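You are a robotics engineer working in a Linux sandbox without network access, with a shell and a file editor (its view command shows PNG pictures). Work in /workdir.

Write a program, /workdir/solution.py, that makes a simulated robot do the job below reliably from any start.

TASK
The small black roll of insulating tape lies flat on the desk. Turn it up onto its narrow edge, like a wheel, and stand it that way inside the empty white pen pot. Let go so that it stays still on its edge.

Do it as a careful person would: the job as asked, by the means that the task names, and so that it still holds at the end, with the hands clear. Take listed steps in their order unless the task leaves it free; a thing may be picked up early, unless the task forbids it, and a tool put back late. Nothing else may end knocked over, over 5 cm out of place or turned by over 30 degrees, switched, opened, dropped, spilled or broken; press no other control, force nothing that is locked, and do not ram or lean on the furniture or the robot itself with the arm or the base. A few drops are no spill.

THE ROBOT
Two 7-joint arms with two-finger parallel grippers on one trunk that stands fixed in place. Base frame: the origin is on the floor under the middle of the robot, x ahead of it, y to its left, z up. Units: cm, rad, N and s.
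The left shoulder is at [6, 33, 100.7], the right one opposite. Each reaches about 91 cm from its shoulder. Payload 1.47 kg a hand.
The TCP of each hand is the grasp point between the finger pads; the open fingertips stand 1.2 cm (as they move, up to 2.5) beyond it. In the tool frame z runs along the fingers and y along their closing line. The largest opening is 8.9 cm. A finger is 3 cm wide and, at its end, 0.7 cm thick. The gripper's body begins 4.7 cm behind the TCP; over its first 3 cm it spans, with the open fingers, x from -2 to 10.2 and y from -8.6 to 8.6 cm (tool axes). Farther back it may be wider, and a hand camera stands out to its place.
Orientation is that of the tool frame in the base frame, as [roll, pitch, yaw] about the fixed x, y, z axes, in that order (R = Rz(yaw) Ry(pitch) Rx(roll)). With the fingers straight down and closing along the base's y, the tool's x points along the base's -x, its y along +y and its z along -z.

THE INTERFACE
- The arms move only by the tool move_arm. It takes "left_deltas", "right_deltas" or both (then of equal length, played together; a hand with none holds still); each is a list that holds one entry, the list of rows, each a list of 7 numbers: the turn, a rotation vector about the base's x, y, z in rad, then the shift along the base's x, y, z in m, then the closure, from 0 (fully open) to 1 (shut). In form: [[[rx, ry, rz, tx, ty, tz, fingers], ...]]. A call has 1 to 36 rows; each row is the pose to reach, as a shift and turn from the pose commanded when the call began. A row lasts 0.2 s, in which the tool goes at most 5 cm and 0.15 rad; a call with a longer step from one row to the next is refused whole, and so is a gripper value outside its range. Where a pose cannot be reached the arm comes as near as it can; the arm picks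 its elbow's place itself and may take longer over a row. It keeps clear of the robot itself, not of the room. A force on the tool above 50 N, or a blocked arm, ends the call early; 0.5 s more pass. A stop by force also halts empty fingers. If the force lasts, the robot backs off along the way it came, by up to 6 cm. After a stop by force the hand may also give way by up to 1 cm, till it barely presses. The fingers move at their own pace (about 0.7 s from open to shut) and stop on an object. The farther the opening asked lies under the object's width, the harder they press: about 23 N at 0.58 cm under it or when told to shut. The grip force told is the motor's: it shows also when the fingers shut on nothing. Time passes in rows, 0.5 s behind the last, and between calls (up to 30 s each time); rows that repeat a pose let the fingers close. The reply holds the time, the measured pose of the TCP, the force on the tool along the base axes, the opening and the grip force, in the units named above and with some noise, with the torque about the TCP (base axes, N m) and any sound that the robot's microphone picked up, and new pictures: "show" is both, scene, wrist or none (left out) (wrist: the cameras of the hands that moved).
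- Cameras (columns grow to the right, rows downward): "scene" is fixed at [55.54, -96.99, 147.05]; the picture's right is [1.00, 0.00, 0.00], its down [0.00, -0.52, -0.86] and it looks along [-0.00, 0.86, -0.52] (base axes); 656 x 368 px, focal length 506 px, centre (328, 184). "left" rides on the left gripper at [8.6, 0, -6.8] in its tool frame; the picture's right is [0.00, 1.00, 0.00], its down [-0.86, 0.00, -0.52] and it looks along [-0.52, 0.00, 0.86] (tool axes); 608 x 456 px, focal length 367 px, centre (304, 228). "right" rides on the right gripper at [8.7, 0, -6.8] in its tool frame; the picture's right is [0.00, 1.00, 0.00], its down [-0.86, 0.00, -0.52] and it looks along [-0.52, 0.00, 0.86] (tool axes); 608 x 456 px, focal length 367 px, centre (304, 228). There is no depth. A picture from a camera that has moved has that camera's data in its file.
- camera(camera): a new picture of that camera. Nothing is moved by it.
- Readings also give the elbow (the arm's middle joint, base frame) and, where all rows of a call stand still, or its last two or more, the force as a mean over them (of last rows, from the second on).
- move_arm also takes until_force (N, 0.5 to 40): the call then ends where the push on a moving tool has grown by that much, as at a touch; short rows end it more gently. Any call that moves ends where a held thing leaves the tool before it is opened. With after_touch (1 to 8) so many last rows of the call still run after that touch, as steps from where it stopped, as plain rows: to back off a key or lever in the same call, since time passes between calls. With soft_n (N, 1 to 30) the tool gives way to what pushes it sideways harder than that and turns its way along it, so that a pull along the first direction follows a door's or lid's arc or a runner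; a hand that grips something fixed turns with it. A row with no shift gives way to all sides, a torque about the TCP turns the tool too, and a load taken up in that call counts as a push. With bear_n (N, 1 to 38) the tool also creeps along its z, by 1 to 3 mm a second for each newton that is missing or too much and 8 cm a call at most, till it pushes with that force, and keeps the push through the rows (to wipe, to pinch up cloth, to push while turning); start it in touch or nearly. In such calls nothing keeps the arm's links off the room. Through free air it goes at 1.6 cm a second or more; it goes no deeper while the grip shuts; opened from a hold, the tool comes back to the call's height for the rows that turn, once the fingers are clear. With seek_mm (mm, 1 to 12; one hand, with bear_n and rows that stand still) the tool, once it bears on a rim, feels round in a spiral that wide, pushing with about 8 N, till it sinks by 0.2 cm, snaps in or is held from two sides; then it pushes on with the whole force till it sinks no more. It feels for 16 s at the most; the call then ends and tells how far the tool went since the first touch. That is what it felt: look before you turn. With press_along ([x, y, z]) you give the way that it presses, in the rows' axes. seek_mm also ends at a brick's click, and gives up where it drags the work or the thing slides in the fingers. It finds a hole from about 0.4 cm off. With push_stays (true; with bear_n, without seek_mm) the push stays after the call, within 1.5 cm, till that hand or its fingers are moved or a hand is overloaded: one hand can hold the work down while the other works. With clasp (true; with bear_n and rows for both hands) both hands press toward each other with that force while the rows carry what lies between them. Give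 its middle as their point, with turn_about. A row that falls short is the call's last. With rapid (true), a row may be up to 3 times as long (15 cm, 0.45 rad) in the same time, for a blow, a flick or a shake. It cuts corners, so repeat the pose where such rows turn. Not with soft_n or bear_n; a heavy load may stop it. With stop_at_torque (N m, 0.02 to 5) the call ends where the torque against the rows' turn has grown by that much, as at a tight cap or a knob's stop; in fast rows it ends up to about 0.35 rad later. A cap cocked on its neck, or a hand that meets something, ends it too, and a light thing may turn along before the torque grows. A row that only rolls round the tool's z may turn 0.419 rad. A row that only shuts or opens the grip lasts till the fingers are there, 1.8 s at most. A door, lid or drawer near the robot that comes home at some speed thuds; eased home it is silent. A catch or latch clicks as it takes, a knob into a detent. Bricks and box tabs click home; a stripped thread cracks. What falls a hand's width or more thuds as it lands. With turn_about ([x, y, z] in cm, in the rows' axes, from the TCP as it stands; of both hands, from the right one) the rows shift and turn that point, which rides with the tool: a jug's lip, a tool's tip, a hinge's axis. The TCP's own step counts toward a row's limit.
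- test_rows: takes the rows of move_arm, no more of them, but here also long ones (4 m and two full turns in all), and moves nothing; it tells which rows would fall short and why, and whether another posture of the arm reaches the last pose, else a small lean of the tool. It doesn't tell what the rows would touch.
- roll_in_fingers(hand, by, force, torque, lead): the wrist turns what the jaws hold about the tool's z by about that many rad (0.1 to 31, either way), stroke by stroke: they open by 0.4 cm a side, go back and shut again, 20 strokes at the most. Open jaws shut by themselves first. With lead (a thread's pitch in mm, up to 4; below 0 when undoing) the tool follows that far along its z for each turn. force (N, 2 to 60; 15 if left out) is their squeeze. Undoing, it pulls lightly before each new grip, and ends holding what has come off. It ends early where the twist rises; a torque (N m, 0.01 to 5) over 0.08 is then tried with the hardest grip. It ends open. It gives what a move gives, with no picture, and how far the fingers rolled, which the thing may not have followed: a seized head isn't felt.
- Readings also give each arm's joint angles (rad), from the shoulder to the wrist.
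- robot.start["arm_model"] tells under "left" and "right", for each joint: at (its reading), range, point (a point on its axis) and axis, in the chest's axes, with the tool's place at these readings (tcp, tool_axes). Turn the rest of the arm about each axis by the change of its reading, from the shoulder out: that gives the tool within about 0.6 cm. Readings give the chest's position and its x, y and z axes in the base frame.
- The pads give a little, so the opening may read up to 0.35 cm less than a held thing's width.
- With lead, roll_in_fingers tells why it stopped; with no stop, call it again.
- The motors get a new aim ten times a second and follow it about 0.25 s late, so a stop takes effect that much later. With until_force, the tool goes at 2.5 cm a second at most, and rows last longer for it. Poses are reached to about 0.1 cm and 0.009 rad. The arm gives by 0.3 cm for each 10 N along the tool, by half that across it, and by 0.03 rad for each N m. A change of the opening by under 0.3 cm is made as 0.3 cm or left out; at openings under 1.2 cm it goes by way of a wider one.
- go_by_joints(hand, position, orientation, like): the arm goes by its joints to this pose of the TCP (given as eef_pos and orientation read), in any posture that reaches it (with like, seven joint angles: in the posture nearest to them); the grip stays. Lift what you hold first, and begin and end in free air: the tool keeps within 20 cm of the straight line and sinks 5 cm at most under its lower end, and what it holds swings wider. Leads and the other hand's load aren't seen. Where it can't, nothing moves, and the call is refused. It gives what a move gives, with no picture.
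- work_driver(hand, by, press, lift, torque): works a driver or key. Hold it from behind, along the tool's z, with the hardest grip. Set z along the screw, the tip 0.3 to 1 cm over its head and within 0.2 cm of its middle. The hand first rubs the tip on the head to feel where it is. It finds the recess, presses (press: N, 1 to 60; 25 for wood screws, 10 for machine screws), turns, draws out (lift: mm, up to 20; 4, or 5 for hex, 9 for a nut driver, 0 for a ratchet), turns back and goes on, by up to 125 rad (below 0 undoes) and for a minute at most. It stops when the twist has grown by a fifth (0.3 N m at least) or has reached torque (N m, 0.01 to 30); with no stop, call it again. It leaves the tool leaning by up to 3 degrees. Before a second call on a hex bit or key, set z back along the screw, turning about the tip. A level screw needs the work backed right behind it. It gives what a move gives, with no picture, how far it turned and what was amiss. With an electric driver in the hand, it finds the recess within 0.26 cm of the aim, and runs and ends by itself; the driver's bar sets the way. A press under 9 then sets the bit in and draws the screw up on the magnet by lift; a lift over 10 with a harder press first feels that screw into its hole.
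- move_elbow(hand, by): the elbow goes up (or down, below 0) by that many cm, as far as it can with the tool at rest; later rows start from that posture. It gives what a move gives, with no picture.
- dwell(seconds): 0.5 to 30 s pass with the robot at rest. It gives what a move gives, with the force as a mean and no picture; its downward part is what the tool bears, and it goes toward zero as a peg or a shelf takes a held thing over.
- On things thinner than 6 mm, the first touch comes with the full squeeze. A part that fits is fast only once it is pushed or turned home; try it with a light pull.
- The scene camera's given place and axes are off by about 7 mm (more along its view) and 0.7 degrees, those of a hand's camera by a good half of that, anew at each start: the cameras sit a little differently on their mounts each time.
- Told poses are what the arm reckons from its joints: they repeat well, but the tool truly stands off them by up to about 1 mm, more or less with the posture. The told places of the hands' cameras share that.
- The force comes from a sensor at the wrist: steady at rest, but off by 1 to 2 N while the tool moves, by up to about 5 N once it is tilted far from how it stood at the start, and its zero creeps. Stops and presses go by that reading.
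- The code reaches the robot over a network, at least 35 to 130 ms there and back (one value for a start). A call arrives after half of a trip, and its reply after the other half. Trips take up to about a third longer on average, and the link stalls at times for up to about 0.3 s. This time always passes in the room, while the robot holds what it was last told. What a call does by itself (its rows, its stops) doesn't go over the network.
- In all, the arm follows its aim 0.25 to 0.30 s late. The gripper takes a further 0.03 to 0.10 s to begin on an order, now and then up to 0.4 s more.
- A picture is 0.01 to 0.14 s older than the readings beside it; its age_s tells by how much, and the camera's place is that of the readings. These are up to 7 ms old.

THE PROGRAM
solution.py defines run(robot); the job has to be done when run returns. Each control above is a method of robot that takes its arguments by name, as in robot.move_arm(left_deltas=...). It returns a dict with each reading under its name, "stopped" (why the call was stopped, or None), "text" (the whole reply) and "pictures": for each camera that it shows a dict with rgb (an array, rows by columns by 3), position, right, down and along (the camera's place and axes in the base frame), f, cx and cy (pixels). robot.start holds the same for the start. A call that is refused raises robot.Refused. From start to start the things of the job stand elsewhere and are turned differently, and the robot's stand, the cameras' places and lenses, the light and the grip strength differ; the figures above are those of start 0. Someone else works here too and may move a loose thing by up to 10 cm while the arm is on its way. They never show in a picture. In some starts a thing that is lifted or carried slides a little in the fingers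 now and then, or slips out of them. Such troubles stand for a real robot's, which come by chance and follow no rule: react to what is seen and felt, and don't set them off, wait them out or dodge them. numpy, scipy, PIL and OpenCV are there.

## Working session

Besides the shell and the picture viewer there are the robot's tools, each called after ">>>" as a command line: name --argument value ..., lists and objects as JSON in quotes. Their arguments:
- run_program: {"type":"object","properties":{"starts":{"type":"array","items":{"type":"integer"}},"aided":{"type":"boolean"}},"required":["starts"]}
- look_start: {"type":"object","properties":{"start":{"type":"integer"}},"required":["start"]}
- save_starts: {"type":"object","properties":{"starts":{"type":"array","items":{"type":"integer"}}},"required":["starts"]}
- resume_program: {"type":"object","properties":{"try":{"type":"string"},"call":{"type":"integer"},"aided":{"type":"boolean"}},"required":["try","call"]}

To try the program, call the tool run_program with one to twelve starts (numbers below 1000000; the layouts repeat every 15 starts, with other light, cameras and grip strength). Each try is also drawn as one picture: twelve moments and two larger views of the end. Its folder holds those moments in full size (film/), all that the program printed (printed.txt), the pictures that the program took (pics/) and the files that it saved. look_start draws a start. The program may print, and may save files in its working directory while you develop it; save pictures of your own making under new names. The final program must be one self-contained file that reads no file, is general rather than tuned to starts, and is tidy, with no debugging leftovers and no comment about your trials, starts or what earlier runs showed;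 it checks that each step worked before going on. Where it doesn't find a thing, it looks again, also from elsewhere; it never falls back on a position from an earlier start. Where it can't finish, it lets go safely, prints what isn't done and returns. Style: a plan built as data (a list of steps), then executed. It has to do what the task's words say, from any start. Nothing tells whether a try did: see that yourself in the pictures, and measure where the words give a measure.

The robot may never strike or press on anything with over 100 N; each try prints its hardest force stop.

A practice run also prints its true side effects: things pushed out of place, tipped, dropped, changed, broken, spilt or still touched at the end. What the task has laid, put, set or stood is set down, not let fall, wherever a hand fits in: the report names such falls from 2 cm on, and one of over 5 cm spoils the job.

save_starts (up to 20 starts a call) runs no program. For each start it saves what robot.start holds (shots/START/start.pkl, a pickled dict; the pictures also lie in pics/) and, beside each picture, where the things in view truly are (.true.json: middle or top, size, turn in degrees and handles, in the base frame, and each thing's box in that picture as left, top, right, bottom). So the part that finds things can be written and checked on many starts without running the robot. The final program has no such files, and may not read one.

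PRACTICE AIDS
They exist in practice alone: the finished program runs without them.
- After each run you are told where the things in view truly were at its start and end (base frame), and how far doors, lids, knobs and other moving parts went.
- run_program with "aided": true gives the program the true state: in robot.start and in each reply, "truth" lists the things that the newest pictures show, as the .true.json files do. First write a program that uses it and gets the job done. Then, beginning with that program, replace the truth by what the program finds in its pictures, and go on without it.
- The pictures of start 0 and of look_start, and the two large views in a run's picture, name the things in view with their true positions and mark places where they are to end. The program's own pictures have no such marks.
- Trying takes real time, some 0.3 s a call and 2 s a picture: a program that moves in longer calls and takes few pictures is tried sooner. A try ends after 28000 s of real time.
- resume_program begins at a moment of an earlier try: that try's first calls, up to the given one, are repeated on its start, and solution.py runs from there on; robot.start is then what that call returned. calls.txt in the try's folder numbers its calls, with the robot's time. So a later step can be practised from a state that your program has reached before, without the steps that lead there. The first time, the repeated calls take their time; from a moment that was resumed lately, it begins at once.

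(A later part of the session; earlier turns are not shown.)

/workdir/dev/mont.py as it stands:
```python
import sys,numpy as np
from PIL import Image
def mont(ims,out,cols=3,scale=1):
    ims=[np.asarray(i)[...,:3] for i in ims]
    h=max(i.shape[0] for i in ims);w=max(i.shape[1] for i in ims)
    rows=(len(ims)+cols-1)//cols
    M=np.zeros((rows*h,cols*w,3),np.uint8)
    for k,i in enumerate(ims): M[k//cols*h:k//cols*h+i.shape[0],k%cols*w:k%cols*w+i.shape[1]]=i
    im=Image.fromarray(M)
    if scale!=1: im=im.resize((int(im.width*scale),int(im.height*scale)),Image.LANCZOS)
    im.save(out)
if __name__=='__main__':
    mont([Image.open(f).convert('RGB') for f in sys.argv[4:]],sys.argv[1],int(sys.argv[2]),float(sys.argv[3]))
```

```bash
cd /workdir && cat dev/p3_room.py dev/p4_plan.py
```

```text
# ---------------------------------------------------------------- free space

def pot_gap(pot, points):
    beside = norm(points[..., :2] - pot[:2]) - POT_RADIUS
    above = points[..., 2] - pot[2] - POT_HEIGHT
    return np.hypot(np.maximum(beside, 0), np.maximum(above, 0)) + np.minimum(np.maximum(beside, above), 0)


def hand_gap(pose, opening, held, points):
    """Distance from the points to a hand with its wrist and what it holds."""
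    boxes = hand_boxes(opening) + [((-5.5, 5.5), (-5.5, 5.5), (-32.0, -18.0))]
    if held is not None:
        extent = ROLL_RADIUS * np.sqrt(1.001 - held.axis ** 2) + ROLL_WIDTH / 2 * np.abs(held.axis)
        boxes.append(np.column_stack([held.centre - extent, held.centre + extent]))
    local, gap = (points - pose.p) @ pose.R, np.inf
    for box in np.sort(boxes, 2):
        beyond = np.maximum(box[:, 0] - local, local - box[:, 1])
        gap = np.minimum(gap, norm(np.maximum(beyond, 0)) + np.minimum(beyond.max(-1), 0))
    return gap


class Room:
    """What stands on the desk, carved from the pictures: space in front of bare desk is empty."""

    ORIGIN = np.array([25.0, -70.0])
    SHAPE = (95, 140, 45)
    CLUTTER_HEIGHT = 19
    OVERHANG = 4.0

    def __init__(self, views, desk, known):
        """`known` lists (centre, radius) of things that are not to count as clutter."""
        self.desk, self.obstacles = desk, []
        cells = np.moveaxis(np.indices(self.SHAPE[:2] + (self.CLUTTER_HEIGHT,)), 0, -1)
        cells = cells + np.append(self.ORIGIN, desk)
        around = np.vstack([np.append(centre[:2], desk) + (radius + gap) * spokes(UP, 24)
                            for centre, radius in known for gap in (2, 4, 6)])
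        empty = np.zeros(cells.shape[:3], bool)
        for view in views:
            empty |= view.sample(bare_desk(view, around), cells) > 0.9
        top = cells[:, :, 0, :2]
        bare = empty[:, :, 0].copy()
        for centre, radius in known:
            bare |= norm(top - centre[:2]) < radius + 2.5
        bare = ndimage.binary_opening(bare, iterations=2)
        labels = ndimage.label(bare)[0]
        bare = np.isin(labels, [labels[norm(top - centre[:2]) < 1].max(initial=-1) for centre, _ in known])
        before_desk = np.cumsum(bare, 0) == 0
        covered = ndimage.binary_opening(~bare & ~before_desk, np.ones((2, 2)))
        filled = np.zeros(self.SHAPE, bool)
        near_clutter = ndimage.distance_transform_edt(~covered) <= self.OVERHANG
        filled[:, :, :self.CLUTTER_HEIGHT] = ~empty & near_clutter[..., None]
        # Chair backs may stand before the desk, so that space counts as filled up to their height.
        filled[ndimage.distance_transform_edt(before_desk) > 6, :10] = True
        self.distance = ndimage.distance_transform_edt(~filled) - 0.5
        self.bare_radius = ndimage.distance_transform_edt(bare)

    def including(self, gap, *thing):
        """The same room with one more obstacle, whose distance from points is gap(*thing, points)."""
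        room = copy(self)
        room.obstacles = self.obstacles + [partial(gap, *thing)]
        return room

    def index(self, points):
        corner = np.append(self.ORIGIN, self.desk)[:points.shape[-1]]
        return np.moveaxis(points - corner, -1, 0)

    def bare_round(self, points):
        """The radius of bare desk, free of obstacles too, under the points."""
        radius = ndimage.map_coordinates(self.bare_radius, self.index(points[..., :2]), order=1)
        feet = points[..., :2] @ np.eye(3)[:2] + self.desk * UP
        return np.minimum.reduce([radius] + [obstacle(feet) for obstacle in self.obstacles])

    def bare_spots(self, count):
        """Places ahead of the robot with much bare desk round them."""
        spots = np.array(list(product(np.arange(48.0, 85, 3), np.arange(-20.0, 21, 5), [self.desk])))
        return spots[np.argsort(0.05 * norm(spots[:, :2]) - np.minimum(self.bare_round(spots), 9))[:count]]

    def gap(self, points):
        clutter = ndimage.map_coordinates(self.distance, self.index(points), order=1, mode="nearest")
        return np.minimum.reduce([clutter] + [obstacle(points) for obstacle in self.obstacles])

    def clearance(self, arm, joints, opening, held=None):
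        """The least gap round hand, forearm and held roll; only the fingers may near the desk."""
        tool, pivots, _ = arm.forward(joints)
        boxes = hand_boxes(opening)
        front, body = box_points(boxes[:4]), box_points(boxes[4:])
        if held is not None:
            front = np.vstack([front, held.centre + (ROLL_RADIUS + 0.5) * spokes(held.axis, 12)])
        front, body, wrist = (tool.p[:, None] + part @ np.swapaxes(tool.R, 1, 2)
                              for part in (front, body, np.outer([-21, -26], UP)))
        forearm = pivots[:, 4:5] + np.linspace(0, 0.6, 4)[:, None] * (pivots[:, 3:4] - pivots[:, 4:5])
        links = np.concatenate([wrist, forearm], 1)
        return np.minimum.reduce([self.gap(front).min(1), self.gap(body).min(1), self.gap(links).min(1) - 6.0,
                                  body[..., 2].min(1) - self.desk + 0.5, links[..., 2].min(1) - self.desk - 6.0])


# ---------------------------------------------------------------- choice of poses

Choice = namedtuple("Choice", "merit pose")

HOVER = 7.0                                   # over a grasp, for a close look
POT_HOVER = POT_HEIGHT - POT_FLOOR + 2.0      # over the pose at the pot's floor
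IN_MOUTH = POT_HOVER - ROLL_RADIUS - 2.5      # likewise, with the roll's middle just under the rim
STAND_OFF = 5.0                               # of the taking hand before and after the handover


def rate(room, arm, stages, opening, held=None, ample=3.5, wrist=0.0):
    """Merit of candidates that pass through all stages (stacked poses); -inf where one can't be used.

    Gaps count up to `ample`, and the last joint had best stand near `wrist`.
    """
    solved = [arm.solve(stage) for stage in stages]
    slack = np.min([slack for _, slack in solved], 0)
    wrists = np.array([joints[:, 6] for joints, _ in solved])
    in_reach = (slack > 0.08) & (np.ptp(wrists, axis=0) < 2.0)
    gap = np.full(len(slack), -np.inf)
    if in_reach.any():
        gap[in_reach] = np.min([room.clearance(arm, joints[in_reach], opening, held) for joints, _ in solved], 0)
    merit = np.minimum(gap, 1.5) * 2 + np.minimum(gap, ample) + 5 * np.minimum(slack, 0.35)
    return np.where(gap > 0.3, merit - 0.4 * np.abs(wrists[0] - wrist), -np.inf)


def best(poses, merit):
    index = int(np.argmax(merit))
    return Choice(merit[index], Pose(poses.p[index], poses.R[index]))


def usable(choice, trouble):
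    require(np.isfinite(choice.merit), trouble)
    return choice.pose


def deepest_entry(R):
    """How far the TCP may sink under the pot's rim before a knuckle nears it."""
    return -NECK * R[2, 2] - KNUCKLE_WIDTH / 2 * abs(R[2, 0])


def face_hold(lean):
    """Where the roll sits in a hand that is to enter the pot with that lean."""
    R = leaning(0, lean)
    below = POT_HEIGHT - POT_FLOOR - ROLL_RADIUS - deepest_entry(R) + GRIP_RESERVE
    return Roll(R.T @ [0.02 * lean - NECK * R[0, 2], 0, -below], np.array([0.0, 1.0, 0.0]))


def placing(centre, held, R):
    """The pose with these axes that brings the held roll's centre to that place."""
    return Pose(centre - R @ held.centre, R)


def lean_of(R):
    return np.degrees(np.arcsin(R[..., 2, 0]))


def heading_of(way):
    return np.degrees(np.arctan2(way[1], way[0]))


def diameter_grasp(roll, heading, lean):
    """The pose whose pads close across the lying roll's diameter, just clear of what it lies on."""
    R = leaning(heading, lean)
    corner = (0.2 - ROLL_WIDTH / 2) * UP - 1.5 * (1 - lean / 55) * turn(UP, heading)[:, 0]
    upper = roll.axis * np.sign(roll.axis[2])
    tilt = turn(unit(np.cross(UP, upper)), np.degrees(np.arccos(min(upper[2], 1))))
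    return Pose(roll.centre + tilt @ (corner + R @ [1.5, 0, -fingertip(2 * ROLL_RADIUS)]), tilt @ R)


def choose_diameter_grasp(room, arm, roll):
    options = list(product(range(-180, 180, 8), range(20, 51, 5)))
    poses = stacked([diameter_grasp(roll, *option) for option in options])
    merit = rate(room, arm, [poses, raised(poses, HOVER), raised(poses, 2 * HOVER)], PICK_OPENING)
    heading, lean = np.array(options).T
    merit -= 0.02 * np.abs(lean - 25) + 0.012 * np.abs(heading + 75 * arm.side)
    finger_heights = poses.p[:, 2:] + poses.R[:, 2] @ box_points(hand_boxes(2 * ROLL_RADIUS)[:4]).T
    return best(poses, np.where(finger_heights.min(1) > room.desk - 0.5, merit, -np.inf))


def choose_face_grasp(room, arm, roll, hold):
    """The pose that takes the standing roll by its faces, so that it sits in the hand as `hold`."""
    poses = stacked([placing(roll.centre, hold, leaning(heading_of(roll.axis) + quarter, lean))
                     for quarter, lean in product((90, -90), range(-50, 51, 5))])
    merit = rate(room, arm, [poses, raised(poses, HOVER)], FACE_OPENING)
    return best(poses, merit - 0.02 * np.abs(lean_of(poses.R) - 10))


def choose_entry(room, arm, pot, held=None):
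    """The pose at the pot's floor, for the roll as it is held or else as it had best be held."""
    poses = stacked([placing(pot + (POT_FLOOR + ROLL_RADIUS) * UP, held or face_hold(lean), leaning(heading, lean))
                     for heading, lean in product(range(-180, 180, 10), range(-24, 25, 3))])
    merit = rate(room, arm, [poses, raised(poses, POT_HOVER + 1)], RELEASE_OPENING)
    to_rim = (pot[2] + POT_HEIGHT - poses.p[:, 2:]) / poses.R[:, 2, 2:]
    off_axis = norm((poses.p + to_rim * poses.R[:, :, 2] - pot)[:, :2])
    merit += 1.5 * np.abs(poses.R[:, 1, 1]) - 0.06 * np.abs(lean_of(poses.R)) - 3 * off_axis ** 2
    return best(poses, np.where(off_axis < 0.8, merit, -np.inf))


def free_side(held):
    """The way from the held roll's centre to the part of its rim that the fingers leave free."""
    outward = unit(np.cross([0, 1, 0], held.axis))
    return outward * np.sign(outward[0])


def levelling(held):
    """Tool axes with which a roll held across its diameter is level, its free side toward +x."""
    upper, side = held.axis * -np.sign(held.axis[2]), free_side(held)
    return np.array([side, np.cross(upper, side), upper])


def taking_pose(giving, held, hold, flip):
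    """The pose that takes the giving hand's roll by its free side, so that it sits as `hold`."""
    outward, across = giving.R @ free_side(held), flip * giving.R @ held.axis
    inward = unit(hold.centre - (fingertip(ROLL_WIDTH) - 1.5) * UP)
    R = (np.column_stack([-outward, across, np.cross(-outward, across)])
         @ np.array([inward, hold.axis, np.cross(inward, hold.axis)]))
    return placing(to_base(giving, held).centre, hold, R)


def choose_meeting(room, giver, taker, held, entry):
    """Poses of both arms: low over bare desk, with the roll's free side tipped up to the taker."""
    hold = face_hold(lean_of(entry.R))
    giving, taking, centres = [], [], []
    for spot, height, swing, tip, flip in product(room.bare_spots(20), (8, 12, 17), (-20, 0, 20), (30, 45), (1, -1)):
        R = turn(UP, swing - 90 * giver.side) @ turn([0, 1, 0], -tip) @ levelling(held)
        centres.append(spot + height * UP)
        giving.append(placing(centres[-1], held, R))
        taking.append(taking_pose(giving[-1], held, hold, flip))
    giving, taking, centres = stacked(giving), stacked(taking), np.array(centres)
    merit = (rate(room, giver, [giving], FULL_OPENING, held)
             + rate(room, taker, [taking, backed(taking, STAND_OFF)], FACE_OPENING, wrist=taker.solve(entry)[0][0, 6]))
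    merit += 0.4 * np.minimum(room.bare_round(centres), 10) - 0.15 * centres[:, 2] - 0.03 * norm(centres - entry.p)
    merit += 3 * np.minimum(-giving.R[:, 2, 2], -taking.R[:, 2, 2]) - 0.003 * centres[:, 1] ** 2
    return best(giving, merit), best(taking, merit)


def choose_set_down(room, arm, held):
    """The pose in which the held roll rests on bare desk: on its edge if held by its faces, else flat."""
    by_faces = abs(held.axis[1]) > 0.5
    R, height = (leaning(0, 15), ROLL_RADIUS) if by_faces else (levelling(held), ROLL_WIDTH / 2)
    poses = stacked([placing(spot + height * UP, held, turn(UP, heading) @ R)
                     for spot, heading in product(room.bare_spots(20), range(-90, 91, 30))])
    merit = rate(room, arm, [poses, raised(poses, HOVER)], PICK_OPENING, held)
    return best(poses, merit + 0.3 * np.minimum(room.bare_round(poses.p), 10))


def looking(eye, heading, slant):
    """The pose whose camera stands at `eye` and looks toward `heading`, `slant` degrees off straight down."""
    R = leaning(heading, slant + CAMERA_TILT)
    return Pose(eye - R @ CAMERA_PLACE, R)


def choose_watch_post(room, arm, pot, aside, tried):
    """A pose from which the camera sees the pot and what hangs over it, about `aside` cm to the arm's side."""
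    eyes = np.array(list(product(range(46, 80, 6), arm.side * np.arange(6, 45, 5), room.desk + np.array([31, 37, 43]))))
    sights = pot + POT_HEIGHT * UP - eyes
    slants = np.degrees(np.arctan2(norm(sights[:, :2]), -sights[:, 2]))
    poses = stacked([looking(eye, heading_of(sight), slant - 16) for eye, sight, slant in zip(eyes, sights, slants)])
    merit = rate(room, arm, [poses], FULL_OPENING, ample=8)
    merit += 0.5 * np.minimum(arm.side * eyes[:, 1] - aside, 0) + 2 * np.abs(unit(sights[:, :2])[:, 1])
    merit -= 0.1 * norm(sights) + 0.1 * np.abs(slants - 44)
    for pose in tried:
        merit -= 6 * (norm(poses.p - pose.p) < 9)
    return best(poses, merit)


def choose_look_into(room, arm, pot, wrist):
    """A pose with the camera on the pot's axis."""
    poses = stacked([looking(pot + height * UP, heading, slant)
                     for height, heading, slant in product((26, 30), range(-180, 180, 20), (-20, -10, 0))])
    return best(poses, rate(room, arm, [poses], FULL_OPENING, wrist=wrist) - 0.1 * poses.p[:, 2])
```

```bash
cd /workdir && cat dev/p5_rig.py; cat dev/p6_main.py
```

```text
# ---------------------------------------------------------------- moving

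Way = namedtuple("Way", "spare poses joints")      # spare: by how much it is clearer than it has to be


def find_way(room, arm, start, goal, opening, held):
    """The way to the goal with the least lift that keeps well clear, else the clearest one."""
    ways = []
    for lift, arrival in sorted(product((0, 4, 8, 13, 18), repeat=2), key=sum):
        corners = stacked([start, raised(start, lift), raised(goal, arrival), goal])
        joints, slack = arm.solve(corners)
        if (lift and slack[1] < 0) or (arrival and slack[2] < 0):
            continue
        counts = np.abs(np.diff(joints, axis=0)).max(1) / 0.05 + norm(np.diff(corners.p, axis=0)) / 3 + 2
        path, line = (np.vstack([np.linspace(a, b, int(n)) for a, b, n in zip(ends, ends[1:], counts)])
                      for ends in (joints, corners.p))
        poses = arm.forward(path)[0]
        line_path, slack = arm.solve(Pose(line, poses.R))
        if slack.min() > 0 and np.abs(np.diff(line_path, axis=0)).max() < 0.3:
            path, poses = line_path, Pose(line, poses.R)
        gaps = room.clearance(arm, path, opening, held)
        sag = min(start.p[2], goal.p[2], room.desk + 10) - poses.p[:, 2].min()
        gap, at_ends = min(gaps.min(), 4 - sag), min(gaps[0], max(gaps[-1], 0.8))
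        ways.append(Way(gap - min(0.5, at_ends - 0.5), poses, path))
        if gap >= min(2.5, at_ends - 0.3):
            break
    return max(ways, key=lambda way: way.spare)


def eased(rows):
    """Shares of a way, one a row, that start and end gently and never exceed 1 / rows a row."""
    count = int(np.ceil(rows)) + 3
    speeds = np.minimum(np.minimum(np.arange(1, count + 1), np.arange(count, 0, -1)) / 4, 1)
    return np.cumsum(speeds) / speeds.sum()


def paced(poses, step):
    """Rows along the stacked poses, of at most `step` cm each."""
    lengths = np.maximum(norm(np.diff(poses.p, axis=0)) / step, norm(turn_between(poses.R[:-1], poses.R[1:])) / 0.11)
    marks = np.append(0, np.cumsum(lengths + 1e-6))
    stops = np.minimum(eased(marks[-1]) * marks[-1], marks[-1])
    places = np.column_stack([np.interp(stops, marks, poses.p[:, k]) for k in range(3)])
    return [Pose(p, R) for p, R in zip(places, Slerp(marks, Rotation.from_matrix(poses.R))(stops).as_matrix())]


class Rig:
    """Moves and pictures, with the latest readings."""

    def __init__(self, robot):
        self.robot, self.readings = robot, robot.start
        self.arms = {hand: Arm(robot.start, hand) for hand in HANDS}
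        self.asked = {hand: self.opening(hand) for hand in HANDS}
        self.mounts, self.views, self.finger_views = {}, [], []
        self.tool_in_camera = {}
        for hand in HANDS:
            view, tool = View(hand, robot.start["pictures"][hand], {}), self.pose(hand)
            self.tool_in_camera[hand] = Pose(view.axes @ (tool.p - view.position), view.axes @ tool.R)

    def pose(self, hand):
        return Pose(np.array(self.readings[hand + "_eef_pos"], float),
                    Rotation.from_euler("xyz", self.readings[hand + "_orientation"]).as_matrix())

    def opening(self, hand):
        return self.readings[hand + "_opening"]

    def joints(self, hand):
        return np.array(self.readings[hand + "_joint angles"], float)

    def grips(self, hand, width):
        return self.asked[hand] == 0 and abs(self.opening(hand) - width) < 0.5

    def view(self, name, picture):
        view = View(name, picture, {hand: (self.pose(hand), self.opening(hand)) for hand in HANDS})
        if name in HANDS:
            p, R = self.tool_in_camera[name]
            view.hands[name] = (Pose(view.position + p @ view.axes, view.axes.T @ R), self.opening(name))
        self.views.append(view.mount(self.mounts.get(name)))
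        return view

    def look(self, name):
        return self.view(name, self.robot.camera(camera=name)["pictures"][name])

    def calibrated_look(self, hand):
        """A picture past the empty fingers, from which the camera's mount is learnt as well."""
        self.finger_views.append(self.look(hand))
        mount = find_mount([view for view in self.finger_views if view.name == hand][-5:])
        if mount is not None:
            self.mounts[hand] = mount
            for view in self.views:
                view.mount(self.mounts.get(view.name))
        return self.finger_views[-1]

    def wait(self, seconds):
        self.readings = self.robot.dwell(seconds=seconds)

    def follow(self, hand, poses, **options):
        """Run through the poses, one a row; tells whether the hand got through without a stop."""
        closure = float(np.clip(1 - self.asked[hand] / FULL_OPENING, 0, 1))
        for first in range(0, len(poses), 36):
            start = self.pose(hand)
            rows = [turn_between(start.R, pose.R).tolist() + ((pose.p - start.p) / 100).tolist() + [closure]
                    for pose in poses[first:first + 36]]
            self.readings = self.robot.move_arm(**{hand + "_deltas": [rows]}, **options)
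            if self.readings["stopped"]:
                return False
        return True

    def move(self, hand, poses, step):
        require(self.follow(hand, paced(poses, step)), f"the {hand} hand was stopped: {self.readings['stopped']}")
        pose = self.pose(hand)
        require(norm(pose.p - poses.p[-1]) < 1 and norm(turn_between(pose.R, poses.R[-1])) < 0.1,
                f"the {hand} hand fell short of its pose")

    def straight(self, hand, goal, step=1.5):
        self.move(hand, stacked([self.pose(hand), goal]), step)

    def feel(self, hand, goal, force, step=0.5):
        """Go straight for the goal, but only till a touch; tells how far short of it the hand ends."""
        self.follow(hand, paced(stacked([self.pose(hand), goal]), step), until_force=force)
        return norm(self.pose(hand).p - goal.p)

    def swing(self, hand, way, step):
        """Follow the way in stretches, between which a sinking elbow is raised again."""
        turned = np.append(0, np.cumsum(np.abs(np.diff(way.joints, axis=0)).max(1)))
        cuts = np.searchsorted(turned, np.linspace(0, turned[-1], int(turned[-1] / 0.8) + 2)[1:-1])
        for first, last in zip([0, *cuts], [*cuts, len(turned) - 1]):
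            self.move(hand, Pose(way.poses.p[first:last + 1], way.poses.R[first:last + 1]), step)
            elbows = self.arms[hand].forward(np.array([way.joints[last], self.joints(hand)]))[1][:, 3]
            if elbows[0, 2] - elbows[1, 2] > 1.5:
                self.readings = self.robot.move_elbow(hand=hand, by=float(elbows[0, 2] - elbows[1, 2]))

    def fingers(self, hand, opening):
        self.asked[hand] = opening
        self.follow(hand, [self.pose(hand)] * 3)

    def take_posture(self, hand, pose):
        """Go to the pose by the joints, into the posture that all poses are chosen for."""
        self.readings = self.robot.go_by_joints(
            hand=hand, position=pose.p.tolist(), orientation=Rotation.from_matrix(pose.R).as_euler("xyz").tolist(),
            like=self.arms[hand].solve(pose)[0][0].tolist())
        require(not self.readings["stopped"], f"the {hand} hand was stopped: {self.readings['stopped']}")


# ---------------------------------------------------------------- the job

LOOSE, BY_DIAMETER, BY_FACES = "loose", "held across its diameter", "held by its faces"

# Where the hands look from: ahead of and beside the things' middle, turned inward, and leaning.
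LOOKOUTS = [(2, 16, 0, 40), (-8, 17, 25, 40), (0, 28, 70, 55), (-12, 30, -15, 45)]


class Job:
    """What is known about the desk, and the steps that act on it."""

    def __init__(self, robot):
        self.rig = Rig(robot)
        self.arms = self.rig.arms
        self.overviews = [self.rig.view(name, picture) for name, picture in robot.start["pictures"].items()]
        self.desk = self.room = self.roll = self.pot = None
        self.hand = None          # the hand that is to take, or holds, the roll
        self.held = None          # the roll in that hand's tool frame
        self.goal = None          # the pose that the working hand is closing in on
        self.way_out = None       # (hand, pose) to return to from a tight place
        self.blind_posts = []     # watch posts from which the pot was not seen

    # ---- helpers

    @property
    def helper(self):
        return OTHER[self.hand]

    def grip(self):
        if self.held is None or self.rig.opening(self.hand) < 1:
            return LOOSE
        return BY_FACES if abs(self.held.axis[1]) > 0.5 else BY_DIAMETER

    def load(self, hand):
        return self.held if hand == self.hand else None

    def room_with_pot(self):
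        return self.room.including(pot_gap, self.pot)

    def way(self, hand, goal):
        rig, other = self.rig, OTHER[hand]
        room = self.room_with_pot().including(hand_gap, rig.pose(other), rig.opening(other), self.load(other))
        return find_way(room, self.arms[hand], rig.pose(hand), goal, rig.opening(hand), self.load(hand))

    def travel(self, hand, goal):
        way = self.way(hand, goal)
        require(way.spare > 0, f"the {hand} hand has no clear way")
        self.rig.swing(hand, way, 3.5 if self.load(hand) is None else 2.0)

    def park(self, hand, goal):
        """Travel to a pose in free air, and untwist the arm there if it needs that."""
        self.travel(hand, goal)
        if abs(self.rig.joints(hand)[2]) > 1.5:
            self.rig.take_posture(hand, goal)

    def spread_hands(self, ahead, aside, inward, lean):
        """Bring both hands high over the desk, on either side of the things."""
        seen = [place for place in (self.roll and self.roll.centre, self.pot) if place is not None]
        x, y, _ = np.mean(seen or [self.arms["left"].shoulder * [1, 0, 1] + [60, 0, 0]], 0)
        z = self.rig.pose("left").p[2] if self.desk is None else self.desk + 28
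        goals = {hand: Pose(np.array([np.clip(x, 60, 72) + ahead, np.clip(y, -6, 6) + aside * arm.side, z]),
                            leaning(-inward * arm.side, lean)) for hand, arm in self.arms.items()}
        if self.room is None:
            for hand in sorted(HANDS, key=lambda hand: -y * self.arms[hand].side):
                self.rig.take_posture(hand, goals[hand])
        else:
            for hand in sorted(HANDS, key=lambda hand: -self.way(hand, goals[hand]).spare):
                self.park(hand, goals[hand])

    def spot_things(self, views):
        """Look for the roll and the pot; tells whether the views show both."""
        roll = find_roll(views, self.room and self.desk)
        if roll is not None:
            self.roll = roll
            if self.room is None:
                self.desk = roll.centre[2] - ROLL_WIDTH / 2
        pot = None if self.desk is None else find_pot(views, self.desk)
        self.pot = self.pot if pot is None else pot
        return roll is not None and pot is not None

    def sight_pot(self, views):
        """Bring the pot's place up to date; tells whether the views show it."""
        pot = find_pot(views, self.desk, self.pot)
        self.pot = self.pot if pot is None else pot
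        return pot is not None

    def sight_roll(self):
        """Look closely at the loose roll, and move the goal along with it; tells by how much."""
        view = self.rig.calibrated_look(self.hand)
        roll = find_edge_on(self.roll, view) if stands(self.roll) else find_roll([view], self.desk)
        require(roll is not None, "the roll is no longer under the hand")
        if roll.axis[2] > 0.9999 and abs(roll.centre[2] - ROLL_WIDTH / 2 - self.desk) < 0.6:
            self.desk = roll.centre[2] - ROLL_WIDTH / 2
        shift, self.roll = roll.centre - self.roll.centre, roll
        self.goal = Pose(self.goal.p + shift, self.goal.R)
        return norm(shift)

    def sight_held(self, views):
        held = find_held(self.held, [view.from_hand(self.hand) for view in trusted(views)])
        require(held is not None, "the roll does not show between the fingers")
        self.held = held

    def post_helper(self, busy, aside):
        """Have the free hand watch the pot, clear of the poses at which the other one will be busy."""
        room = self.room_with_pot()
        for pose in busy:
            room = room.including(hand_gap, pose, FULL_OPENING, self.held)
        arm = self.arms[self.helper]
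        aside = max([aside] + [arm.side * pose.p[1] + 18 for pose in busy])
        post = choose_watch_post(room, arm, self.pot, aside, self.blind_posts)
        self.park(self.helper, usable(post, "the free hand has no place to watch from"))

    def best_entry(self, hand):
        return choose_entry(self.room, self.arms[hand], self.pot, self.load(hand))

    def choose_grasp(self, hand):
        """That hand's grasp; its merit includes that of the entry into the pot that would follow."""
        room, arm = self.room_with_pot(), self.arms[hand]
        entry = self.best_entry(hand if stands(self.roll) else OTHER[hand])
        grasp = (choose_face_grasp(room, arm, self.roll, face_hold(lean_of(entry.pose.R))) if stands(self.roll)
                 else choose_diameter_grasp(room, arm, self.roll))
        return Choice(grasp.merit + entry.merit, grasp.pose)

    def in_pot(self, R):
        return placing(self.pot + (POT_FLOOR + ROLL_RADIUS) * UP, self.held, R)

    def back_out(self, step=1.0):
        if self.way_out is not None:
            self.rig.straight(*self.way_out, step)
            self.way_out = None

    # ---- steps

    def survey(self):
        if self.roll is None:
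            self.spot_things(self.overviews)
        views = []
        for lookout in LOOKOUTS:
            self.spread_hands(*lookout)
            for hand in HANDS:
                if self.rig.opening(hand) < FULL_OPENING - 0.3:
                    self.rig.fingers(hand, FULL_OPENING)
                views.append(self.rig.calibrated_look(hand))
            if self.spot_things(views):
                break
        else:
            require(self.spot_things(views + [self.rig.look("scene")]), "the roll or the pot is nowhere to be seen")
        self.overviews += views
        self.room = Room(self.overviews, self.desk, [(self.roll.centre, ROLL_RADIUS), (self.pot, POT_RADIUS)])

    def assign_hands(self):
        grasps = {hand: self.choose_grasp(hand) for hand in HANDS}
        self.hand = max(HANDS, key=lambda hand: grasps[hand].merit)
        self.goal = usable(grasps[self.hand], "the roll or the pot is out of the hands' reach")
        self.post_helper([self.goal, raised(self.goal, 2 * HOVER), self.rig.pose(self.hand)], aside=26)

    def hover(self):
        self.rig.fingers(self.hand, FACE_OPENING if stands(self.roll) else PICK_OPENING)
        for _ in range(3):
            pot = self.pot
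            self.travel(self.hand, raised(self.goal, HOVER))
            self.sight_pot([self.rig.calibrated_look(self.helper)])
            if self.sight_roll() < 0.8 and norm(self.pot - pot) < 0.8:
                return
            self.goal = usable(self.choose_grasp(self.hand), "the roll has moved out of this hand's reach")
        raise Setback("the things do not stay where they are seen")

    def pick_up(self):
        rig, hand = self.rig, self.hand
        self.way_out = (hand, raised(self.goal, HOVER))
        rig.straight(hand, raised(self.goal, 2.5), step=1.0)
        require(self.sight_roll() < 0.8, "the roll has moved")
        rig.straight(hand, raised(self.goal, 2.0))
        require(rig.feel(hand, self.goal, force=5) < 0.4, "the fingers met something on their way down")
        rig.fingers(hand, 0)
        require(rig.grips(hand, ROLL_WIDTH if stands(self.roll) else 2 * ROLL_RADIUS), "the fingers missed the roll")
        self.held = centred(to_tool(rig.pose(hand), self.roll))
        self.back_out()

    def offer(self):
        self.sight_held([self.rig.look(self.hand)])
        self.sight_pot([self.rig.look(self.helper)])
        entry = usable(self.best_entry(self.helper), "the pot is out of the other hand's reach")
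        giving, taking = choose_meeting(self.room_with_pot(), self.arms[self.hand], self.arms[self.helper],
                                        self.held, entry)
        self.travel(self.hand, usable(giving, "the hands have no place to meet"))
        self.rig.fingers(self.helper, FACE_OPENING)
        self.travel(self.helper, backed(taking.pose, STAND_OFF))

    def hand_over(self):
        rig, giver, taker = self.rig, self.hand, self.helper
        hold = face_hold(lean_of(self.best_entry(taker).pose.R))
        self.sight_held([rig.look(giver), rig.look(taker)])
        roll = to_base(rig.pose(giver), self.held)
        goal = taking_pose(rig.pose(giver), self.held, hold, np.sign(roll.axis @ rig.pose(taker).R[:, 1]))
        self.way_out = (taker, backed(goal, STAND_OFF))
        rig.straight(taker, backed(goal, 2.5), step=1.0)
        require(rig.feel(taker, goal, force=5) < 0.3, "the taking fingers met something")
        rig.fingers(taker, 0)
        require(rig.grips(taker, ROLL_WIDTH), "the taking fingers missed the roll")
        self.hand, self.held = taker, centred(to_tool(rig.pose(taker), roll))
        rig.fingers(giver, FULL_OPENING)
        self.back_out()
        self.sight_held([rig.look(giver)])

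    def make_way(self):
        self.post_helper([self.rig.pose(self.hand), raised(self.best_entry(self.hand).pose, POT_HOVER)], aside=0)
        if not self.sight_pot([self.rig.calibrated_look(self.helper)]):
            self.blind_posts.append(self.rig.pose(self.helper))
            require(self.sight_pot([self.rig.look(self.hand), self.rig.look("scene")]), "the pot is out of sight")

    def carry(self):
        for _ in range(3):
            entry = usable(self.best_entry(self.hand), "the hand cannot enter the pot as it holds the roll")
            self.travel(self.hand, raised(entry, POT_HOVER))
            views = [self.rig.look(hand) for hand in HANDS]
            require(self.sight_pot(views), "the pot is no longer under the roll")
            self.sight_held(views)
            self.goal = self.in_pot(entry.R)
            if norm(self.goal.p - entry.p) < 0.6:
                return
        raise Setback("the things do not stay where they are seen")

    def lower(self):
        rig, hand, goal = self.rig, self.hand, self.goal
        self.way_out = (hand, raised(goal, POT_HOVER))
        rig.straight(hand, raised(goal, POT_HOVER - 1))
        require(rig.feel(hand, raised(goal, IN_MOUTH), force=4) < 0.3, "the roll met the pot's rim")
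        pot_seen = any(self.sight_pot([rig.look(camera)]) for camera in (self.helper, hand))
        require(pot_seen and norm(self.in_pot(goal.R).p - goal.p) < 0.8, "the pot is not round the roll")
        require(rig.feel(hand, raised(goal, 0.8), force=4) < 0.3, "the roll met something above the pot's floor")
        deepest = self.pot[2] + POT_HEIGHT - deepest_entry(goal.R) - 0.15
        rig.feel(hand, raised(goal, max(deepest - goal.p[2], -0.6)), force=2, step=0.1)
        require(rig.pose(hand).p[2] - goal.p[2] < 0.5, "the roll did not reach the pot's floor")

    def let_go(self):
        rig, hand = self.rig, self.hand
        rig.fingers(hand, RELEASE_OPENING)
        require(rig.opening(hand) > ROLL_WIDTH + 0.3, "the fingers did not open")
        self.roll, self.held = to_base(rig.pose(hand), self.held), None
        rig.wait(1)
        rig.straight(hand, raised(rig.pose(hand), 2.5), step=0.3)
        self.back_out()

    def inspect(self):
        rig, hand = self.rig, self.hand
        rig.fingers(hand, FULL_OPENING)
        above = choose_look_into(self.room_with_pot(), self.arms[hand], self.pot, rig.joints(hand)[6])
        self.travel(hand, usable(above, "no camera can look into the pot"))
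        last = None
        for _ in range(6):
            patch = dark_patch(rig.look(hand), self.pot)
            require(patch is not None, "the roll is not in the pot")
            middle, length, breadth = patch
            require(length > 1.5 * ROLL_RADIUS and breadth < 1.5 * ROLL_WIDTH, "the roll is not on its edge")
            if last is not None and norm(middle - last) < 0.1:
                return
            last = middle
            rig.wait(2)
        raise Setback("the roll does not come to rest")

    def clear_hands(self):
        self.spread_hands(-10, 26, 0, 20)

    # ---- when a step fails

    def recover(self):
        """Let things settle, open what holds nothing, and leave any tight place."""
        self.rig.wait(1.5)
        if self.grip() == LOOSE:
            self.held = None
        for hand in HANDS:
            if self.rig.asked[hand] == 0 and self.load(hand) is None:
                self.rig.fingers(hand, self.rig.opening(hand) + 1.5)
        self.back_out()

    def set_down(self):
        """Put the held roll back on bare desk."""
        rig, hand = self.rig, self.hand
        goal = usable(choose_set_down(self.room_with_pot(), self.arms[hand], self.held), "no bare desk is in reach")
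        self.post_helper([rig.pose(hand), raised(goal, HOVER)], aside=26)
        self.travel(hand, raised(goal, HOVER))
        self.way_out = (hand, raised(goal, HOVER))
        rig.feel(hand, raised(goal, -1.5), force=3, step=0.3)
        rig.fingers(hand, rig.opening(hand) + 1.5)
        self.held = None
        self.back_out()


def centred(held):
    """The roll as shutting fingers leave it: midway between them, and square to their pads."""
    axis = np.array([0.0, 1.0, 0.0]) if abs(held.axis[1]) > 0.5 else unit(held.axis * [1, 0, 1])
    return Roll(held.centre * [1, 0, 1], axis)


# A step runs if the roll is gripped as `grip` says, and has to leave it in one of the ways in `leaves`.
Step = namedtuple("Step", "name action grip leaves")

PLAN = [
    Step("find the roll and the pot", Job.survey, LOOSE, [LOOSE]),
    Step("choose the hands", Job.assign_hands, LOOSE, [LOOSE]),
    Step("hover over the roll", Job.hover, LOOSE, [LOOSE]),
    Step("pick the roll up", Job.pick_up, LOOSE, [BY_DIAMETER, BY_FACES]),
    Step("tip the roll toward the other hand", Job.offer, BY_DIAMETER, [BY_DIAMETER]),
    Step("take the roll by its faces", Job.hand_over, BY_DIAMETER, [BY_FACES]),
    Step("make way and look at the pot", Job.make_way, BY_FACES, [BY_FACES]),
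    Step("bring the roll upright over the pot", Job.carry, BY_FACES, [BY_FACES]),
    Step("lower the roll to the pot's floor", Job.lower, BY_FACES, [BY_FACES]),
    Step("let go", Job.let_go, BY_FACES, [LOOSE]),
    Step("see that the roll stands still on its edge", Job.inspect, LOOSE, [LOOSE]),
    Step("take the hands clear", Job.clear_hands, LOOSE, [LOOSE]),
]
MOST_SETBACKS = 12


def run(robot):
    job, index, setbacks = Job(robot), 0, []

    def attempt(name, action, leaves=None):
        try:
            action(job)
            require(leaves is None or job.grip() in leaves, "the roll has left the fingers")
        except (Setback, robot.Refused) as trouble:
            print(f"Could not {name}: {trouble}.")
            return False
        return True

    while index < len(PLAN):
        step = PLAN[index]
        if step.grip != job.grip() or attempt(step.name, step.action, step.leaves):
            index += 1
            continue
        setbacks.append(step)
        attempt("back out", Job.recover)
        giving_up = len(setbacks) > MOST_SETBACKS
        if job.grip() != LOOSE and (giving_up or setbacks.count(step) % 3 == 0):
            attempt("set the roll down", Job.set_down)
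        if giving_up:
            print("Not done: " + "; ".join(step.name for step in PLAN[index:]) + ".")
            return
        index = [step.grip for step in PLAN].index(job.grip())
    print("Done: the roll stands on its edge in the pot.")
```

```bash
cd /workdir && cat dev/data.py dev/dbg.py dev/x_look.py dev/t6.py dev/t7.py dev/sm.py dev/sh.py dev/ed.py; ls runs | tail -50
```

```text
import pickle,glob,json,os
os.system('cat /workdir/dev/p[0-6]_*.py > /workdir/dev/lib.py')
from lib import *
import lib
from mont import mont
np.set_printoptions(precision=2,suppress=True,linewidth=200)
def tr(truth):
    o={}
    for t in truth or []:
        if t['name']=='insulating tape' and 'centre' in t:
            o['roll']=np.array(t['centre'])+[0,0,0.05*(t['centre'][2]==76.9)]; o['tilt']=t['tilt']
        if t['name']=='pen pot': o['pot']=np.array((t.get('centre') or t['top'])[:2]+[76.])
    return o
def load_run(d,mounted=False):
    V=[]; tic={}
    for s in pickle.load(open(d+'/shots.pkl','rb')):
        v=View(s['name'],s['pic'],{h:(Pose(*x[0]),x[1]) for h,x in s['hands'].items()}); v.tag=s['tag']; v.truth=tr(s['truth']); V.append(v)
        if v.name in HANDS:
            t=v.hands[v.name][0]; p,R=tic.setdefault(v.name,(v.axes@(t.p-v.position),v.axes@t.R))
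            v.hands[v.name]=(Pose(v.position+p@v.axes,v.axes.T@R),v.hands[v.name][1])
        v.shot=s; v.idx=len(V)-1
        if mounted: v.mount(s['mounts'].get(v.name))
    return V
def load_start(i):
    s=pickle.load(open(f'/workdir/shots/{i}/start.pkl','rb'))
    class R: start=s
    rig=Rig(R); V=[rig.view(n,p) for n,p in s['pictures'].items()]
    T=sum([json.load(open(f'/workdir/shots/{i}/pics/000_{c}.true.json'))['things'] for c in ('scene','left','right')],[])
    for v in V: v.truth=tr(T); v.tag='start'
    return rig,V
def draw(v,edges,k=1):
    im=cv2.resize(v.rgb.astype('u1'),None,fx=k,fy=k,interpolation=cv2.INTER_CUBIC)
    for p in v.project(edges[:,0]):
        if np.abs(p).max()<3000: cv2.circle(im,tuple(int(round(x)) for x in (p+.5)*k-.5),1,(0,255,0),-1)
    return im
def show_fit(v,outline,f,layer,k=3,half=None):
    E=outline(f,v); P,N,off,con=match_edges(v,getattr(v,layer),E,2); px=v.project(P); c=np.nan_to_num((px.min(0)+px.max(0))/2); half=half or max(np.ptp(px,axis=0))/2+25
    k=200/half; M=np.array([[k,0,200-k*c[0]],[0,k,200-k*c[1]]]); im=cv2.warpAffine(v.rgb.astype('u1'),M,(400,400),flags=cv2.INTER_CUBIC)
    for p,o,cn in zip(px,off,con):
        cv2.circle(im,tuple(int(round(x)) for x in M@np.append(p,1)),1,(0,255,0) if abs(o)<1.2 and cn>7.2 else (255,0,0) if cn>7.2 else (0,0,255),-1)
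    return im


# ---- development instrumentation
import pickle as _pk, time as _time
np.set_printoptions(precision=2,suppress=True,linewidth=200)
_SHOTS=[]; _TAG=['start']; _TR={}
_LOG=open('moves.txt','w')
def _log(*a): print(*a,file=_LOG,flush=True)
def _upd(tr):
    for t in tr or []:
        if t['name']=='insulating tape' and 'centre' in t: _TR['roll']=np.array(t['centre']); _TR['tilt']=t['tilt']
        if t['name']=='pen pot': _TR['pot']=np.array((t.get('centre') or t['top'])[:2]+[76.])
_oview=Rig.view
def _look(self,name):
    r=self.robot.camera(camera=name)
    self.truth=r.get('truth'); _upd(self.truth)
    return self.view(name,r['pictures'][name])
def _view(self,name,picture):
    v=_oview(self,name,picture)
    _SHOTS.append(dict(tag=_TAG[0],name=name,pic=picture,hands={h:((x[0].p,x[0].R),x[1]) for h,x in v.hands.items()},truth=getattr(self,'truth',self.robot.start.get('truth')),mounts=self.mounts,time=self.readings['time']))
    v.idx=len(_SHOTS)-1
    return v
Rig.look=_look; Rig.view=_view
_ofollow=Rig.follow
def _follow(self,hand,poses,**o):
    ok=_ofollow(self,hand,poses,**o); r=self.readings; p=self.pose(hand); _upd(r.get('truth'))
    extra=[l for l in r['text'].split('\n') if not l.startswith(('time','left_','right_','chest','stops so','left joints','right joints'))]
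    _log('   ',_TAG[0],hand[0],'t',r['time'],p.p,'err',np.round(p.p-poses[-1].p,2),round(float(norm(turn_between(p.R,poses[-1].R))),3),'w',self.opening(hand),'F',r[hand+'_force'],'q',np.round(r[hand+'_joint angles'],1).tolist(),'el',round(r[hand+'_elbow'][2]),_TR.get('roll',''),_TR.get('tilt',''),extra or '')
    return ok
Rig.follow=_follow
def _wrap(name,show):
    f=globals()[name]
    def g(*a,**k):
        t=_time.process_time(); r=f(*a,**k); _log('  *',name,show(r,*a) if r is not None else ('None',[[v.idx for v in x] for x in a if isinstance(x,list)]),'cpu',round(_time.process_time()-t,1)); return r
    globals()[name]=g
_ix=lambda vs:[v.idx for v in vs]
_wrap('find_roll',lambda r,vs,*a:f"{_ix(vs)} {r.centre} {r.axis} ERR {r.centre-_TR['roll'] if 'roll' in _TR else ''}")
_wrap('find_pot',lambda r,vs,*a:f"{_ix(vs)} {r} ERR {r-_TR['pot'] if 'pot' in _TR else ''}")
_wrap('find_mount',lambda r,vs:f"{_ix(vs)} {vs[0].name} {r[:3]} {np.degrees(r[3:])}")
_wrap('find_held',lambda r,h,vs:f"{_ix(vs)} {h.centre}->{r.centre} {h.axis}->{r.axis}")
_wrap('dark_patch',lambda r,v,p:f"{v.idx} {r}")
_wrap('find_way',lambda r,*a:f"spare {r.spare:.1f} top {r.poses.p[:,2].max():.1f}")
_sc=lambda r,*a:f"{r.merit:.1f} {r.pose.p} head {heading_of(r.pose.R[:,0]):.0f} lean {lean_of(r.pose.R):.0f}"
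for _n in 'choose_diameter_grasp choose_face_grasp choose_entry choose_watch_post choose_look_into choose_set_down'.split(): _wrap(_n,_sc)
_wrap('choose_meeting',lambda r,*a:_sc(r[0])+' | '+_sc(r[1]))
_osh=Job.sight_held
def _sh(self,views):
    _SHOTS[views[0].idx]['held']=(self.hand,tuple(self.held),_ix(views))
    _osh(self,views)
    if 'roll' in _TR:
        b=to_base(self.rig.pose(self.hand),self.held); _log('  * held ERR(tool)',self.rig.pose(self.hand).R.T@(b.centre-_TR['roll']),'tilt',round(np.degrees(np.arccos(abs(b.axis[2]))),1),_TR['tilt'])
Job.sight_held=_sh
def _tagged(step):
    def act(job):
        _TAG[0]=step.action.__name__; _log('STEP',step.name,job.hand)
        try: step.action(job)
        except Exception as e: _log('FAIL',repr(e)); raise
    return step._replace(action=act)
PLAN=[_tagged(s) for s in PLAN]
_orun=run
def run(robot):
    _upd(robot.start.get('truth'))
    try: _orun(robot)
    finally: _pk.dump(_SHOTS,open('shots.pkl','wb'))

def _gather(job):
    job.survey()
    for lo in [(-8, 17, 25, 40),(9, 24, 20, 48),(4, 34, 50, 55),(8,13,0,48),(-12, 30, 30, 55),(-16, 13, 0, 55)]:
        _TAG[0]=str(lo)
        try: job.spread_hands(*lo)
        except Setback as e: print(lo,e); continue
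        for h in HANDS: job.rig.calibrated_look(h)
PLAN=[Step('g',_gather,LOOSE,[LOOSE])]
from data import *
V=load_run('../runs/011_start13',True); rig,_=load_start(13)
roll=Roll(V[0].truth['roll'],UP); pot=V[0].truth['pot']
print([(v.idx,v.tag) for v in V[3::2]])
ims=[]
for sel in (range(7),[*range(7),9,10],[*range(7),9,10,11,12],range(len(V))):
    room=Room([V[i] for i in sel],76.,[(roll.centre,3.1),(pot,4.08)])
    for z in (6,11,14,17):
        f=(room.distance[:,:,z]<0)[45:70,52:88][::-1,::-1]; im=cv2.resize(np.dstack([f*255]*3).astype('u1'),None,fx=8,fy=8,interpolation=cv2.INTER_NEAREST)
        cv2.circle(im,(int((17.5-1.2)*8),int((94.5-79.4)*8)),25,(255,0,0),1); cv2.putText(im,str(z),(5,190),0,.8,(0,255,0),2); im[:,0]=128; im[0]=128; ims.append(im)
    r=room.including(pot_gap,pot); print(len(sel))
    for h in HANDS:
        arm=rig.arms[h]
        options=list(product(range(-100,100,4),np.arange(20,51,2.5),(0,1)))
        poses=stacked([(lambda g:Pose(g.p+o[2]*1.5*(1-o[1]/55)*turn(UP,o[0])[:,0],g.R))(diameter_grasp(roll,*o[:2])) for o in options])
        j,s=arm.solve(poses); j2,s2=arm.solve(raised(poses,7))
        ok=np.where(np.minimum(s,s2)>0.05)[0]
        g=r.clearance(arm,j,7.2); g2=r.clearance(arm,j2,7.2)
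        for i in ok[np.argsort(-np.minimum(g,g2)[ok])][:3]: print('  ',h,np.array(options[i]),np.round([s[i],s2[i],g[i],g2[i],j[i,3]],2))
mont(ims,'../v.png',4,1)
q=np.tile([0,1.,0,0,0,1,0],(12,1)); q[:,3]=np.arange(12)*.1; P=arm.forward(q)[1]; print(norm(P[:,4]-P[:,1]),norm(P[:,5]-P[:,1]))
from data import *
C=[]
for d in sorted(glob.glob('../runs/009_*')+glob.glob('../runs/010_*')):
    for v in load_run(d,True):
        if v.name in HANDS:
            w=v.from_hand(OTHER[v.name]); w.op=w.hands[OTHER[v.name]][1]; w.hands={}
            P=np.array([[0,0,-15.],[0,0,0],[-6,0,-12],[0,5,-12],[0,-5,-12]])
            if w.sees(P).all(): C.append((unit(w.position-[0,0,-8]),w,d))
def ov(w):
    P=box_points(hand_boxes(w.op)); px=w.project(P); c=(px.min(0)+px.max(0))/2; half=max(np.ptp(px,axis=0))/2+5
    k=270/half; M=np.array([[k,0,270-k*c[0]],[0,k,270-k*c[1]]]); im=cv2.warpAffine(w.rgb.astype('u1'),M,(540,540),flags=cv2.INTER_CUBIC)
    for n,b in enumerate(hand_boxes(w.op)):
        if n<4: continue
        cs=np.array(list(product(*b)))
        for i in range(8):
            for j in (1,2,4):
                if i&j==0:
                    a,bb=(tuple(int(x) for x in M@np.append(w.project(cs[m]),1)) for m in (i,i+j)); cv2.line(im,a,bb,[(255,0,0),(0,200,0),(0,0,255)][n%3],1)
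    return im
ims=[]
for ax in (1,0):
    for e,w,d in sorted(C,key=lambda c:-abs(c[0][ax]))[:6:2]: print(d,w.idx,e,w.position); ims.append(ov(w))
mont(ims,'../v.png',3,1)
import sys,glob,re,numpy as np
# brief summary of runs
for d in sorted(glob.glob(f'/workdir/runs/{int(sys.argv[1]):03d}_*'),key=lambda d:int(d.split('start')[1])):
    L=open(d+'/moves.txt').read().split('\n')
    g=lambda k:[l.split(k)[1].split('cpu')[0].strip() for l in L if k in l]
    short=lambda s:re.sub(r'\s+',' ',re.sub(r'(\d\.\d)\d+',r'\1',s))
    F=[np.abs(eval(re.search(r'F (\[.*?\])',l).group(1))).max() for l in L if ' F [' in l]
    el=[int(re.search(r' el (\d+)',l).group(1)) for l in L if ' el ' in l]
    sp=[float(x.split()[1]) for x in g('find_way')]
    print(d.split('_')[-1],'| meet',short((g('choose_meeting') or [''])[-1]),'| entry',short((g('choose_entry') or [''])[-1]),'| Fmax',max(F or [0]),'el',min(el or [0]),'spare',min(sp or [0]),'| touch',sum('lower' in l and 'as much as was asked' in l for l in L),'| None:',[l.split()[1][5:]+l.split('[[')[1].split(']]')[0] for l in L if "('None'" in l and '[[' in l],'| patch',short((g('dark_patch') or [''])[-1]).split('array(')[-1])
    for l in L:
        if l.startswith('FAIL') or 'leant' in l or 'short' in l: print('      ',l[:250])
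import pickle,sys,glob,cv2,numpy as np
from mont import mont
# sh.py scale cols run_start:indices ...
ims=[]
for a in sys.argv[3:]:
    d,ix=a.split(':'); r,st=d.split('_')
    S=pickle.load(open(f'/workdir/runs/{int(r):03d}_start{st}/shots.pkl','rb'))
    for i in (eval('['+ix+']') if ix else range(3,len(S))):
        im=S[i]['pic']['rgb'].copy(); cv2.putText(im,f"s{st} {i} {S[i]['tag']} {S[i]['name']}",(5,25),0,.8,(0,255,0),2); ims.append(im)
mont(ims,'/workdir/v.png',int(sys.argv[2]),float(sys.argv[1]))
def sub(f,a,b):
    import glob
    f=glob.glob(f'/workdir/dev/{f}*.py')[0]
    s=open(f).read(); assert s.count(a)>=1,(f,a); open(f,'w').write(s.replace(a,b))
def between(f,a,b,new):
    import glob
    f=glob.glob(f'/workdir/dev/{f}*.py')[0]
    s=open(f).read(); i=s.index(a); j=s.index(b,i+1) if b else len(s); open(f,'w').write(s[:i]+new+s[j:])
002_start1
003_start1
004_start1
005_start1
006_start0
006_start1
006_start3
006_start6
007_start1
007_start12
007_start14
008_start0
008_start2
008_start3
009_start4
009_start5
009_start7
009_start8
010_start1
010_start10
010_start11
010_start13
010_start6
010_start9
011_start13
011_start7
```

>>> look_start --start 13

```text
time: 0.0
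left_eef_pos: [42.48, 18.28, 106.93]
left_orientation: [-3.138, 0.0, 3.14]
left_force: [0.0, 0.0, 0.0]
left_ft_torque: [0.0, 0.0, 0.0]
left_opening: 8.88
left_gripper_force: 0.0
left_joint angles: [0.679, -0.302, -0.251, 2.046, -0.073, 1.388, -2.691]
left_elbow: [3.82, 36.5, 130.21]
right_eef_pos: [44.24, -13.37, 104.01]
right_orientation: [3.14, -0.002, 3.14]
right_force: [0.0, 0.0, 0.0]
right_ft_torque: [0.0, 0.0, 0.0]
right_opening: 8.88
right_gripper_force: 0.1
right_joint angles: [0.963, -0.185, -0.449, 2.009, -0.08, 1.302, -2.597]
right_elbow: [7.39, -34.89, 130.4]
chest position: [0.02, 0.0, 100.72]
chest axes: [[1.0, 0.0, 0.0], [0.0, 1.0, 0.0], [0.0, 0.0, 1.0]]
pictures: runs/012_start13/pics/000_scene.png, runs/012_start13/pics/000_right.png, runs/012_start13/pics/000_left.png
```

View /workdir/runs/012_start13/pics/000_scene.png

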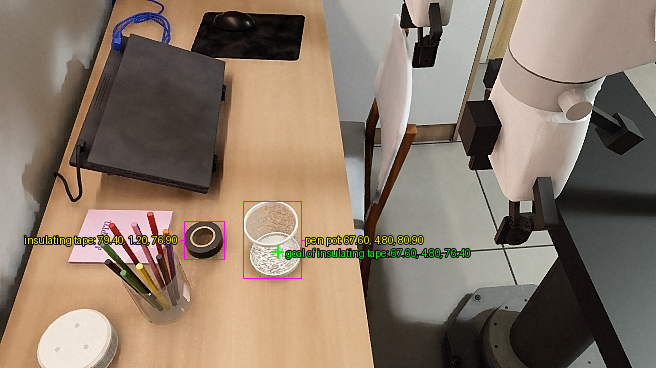

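```bash
cd /workdir/dev && python sh.py 0.55 4 11_13:3,4,5,6,7,8,9,10,11,12,13,14,15,16,17,18
```

```text
(no output)
```

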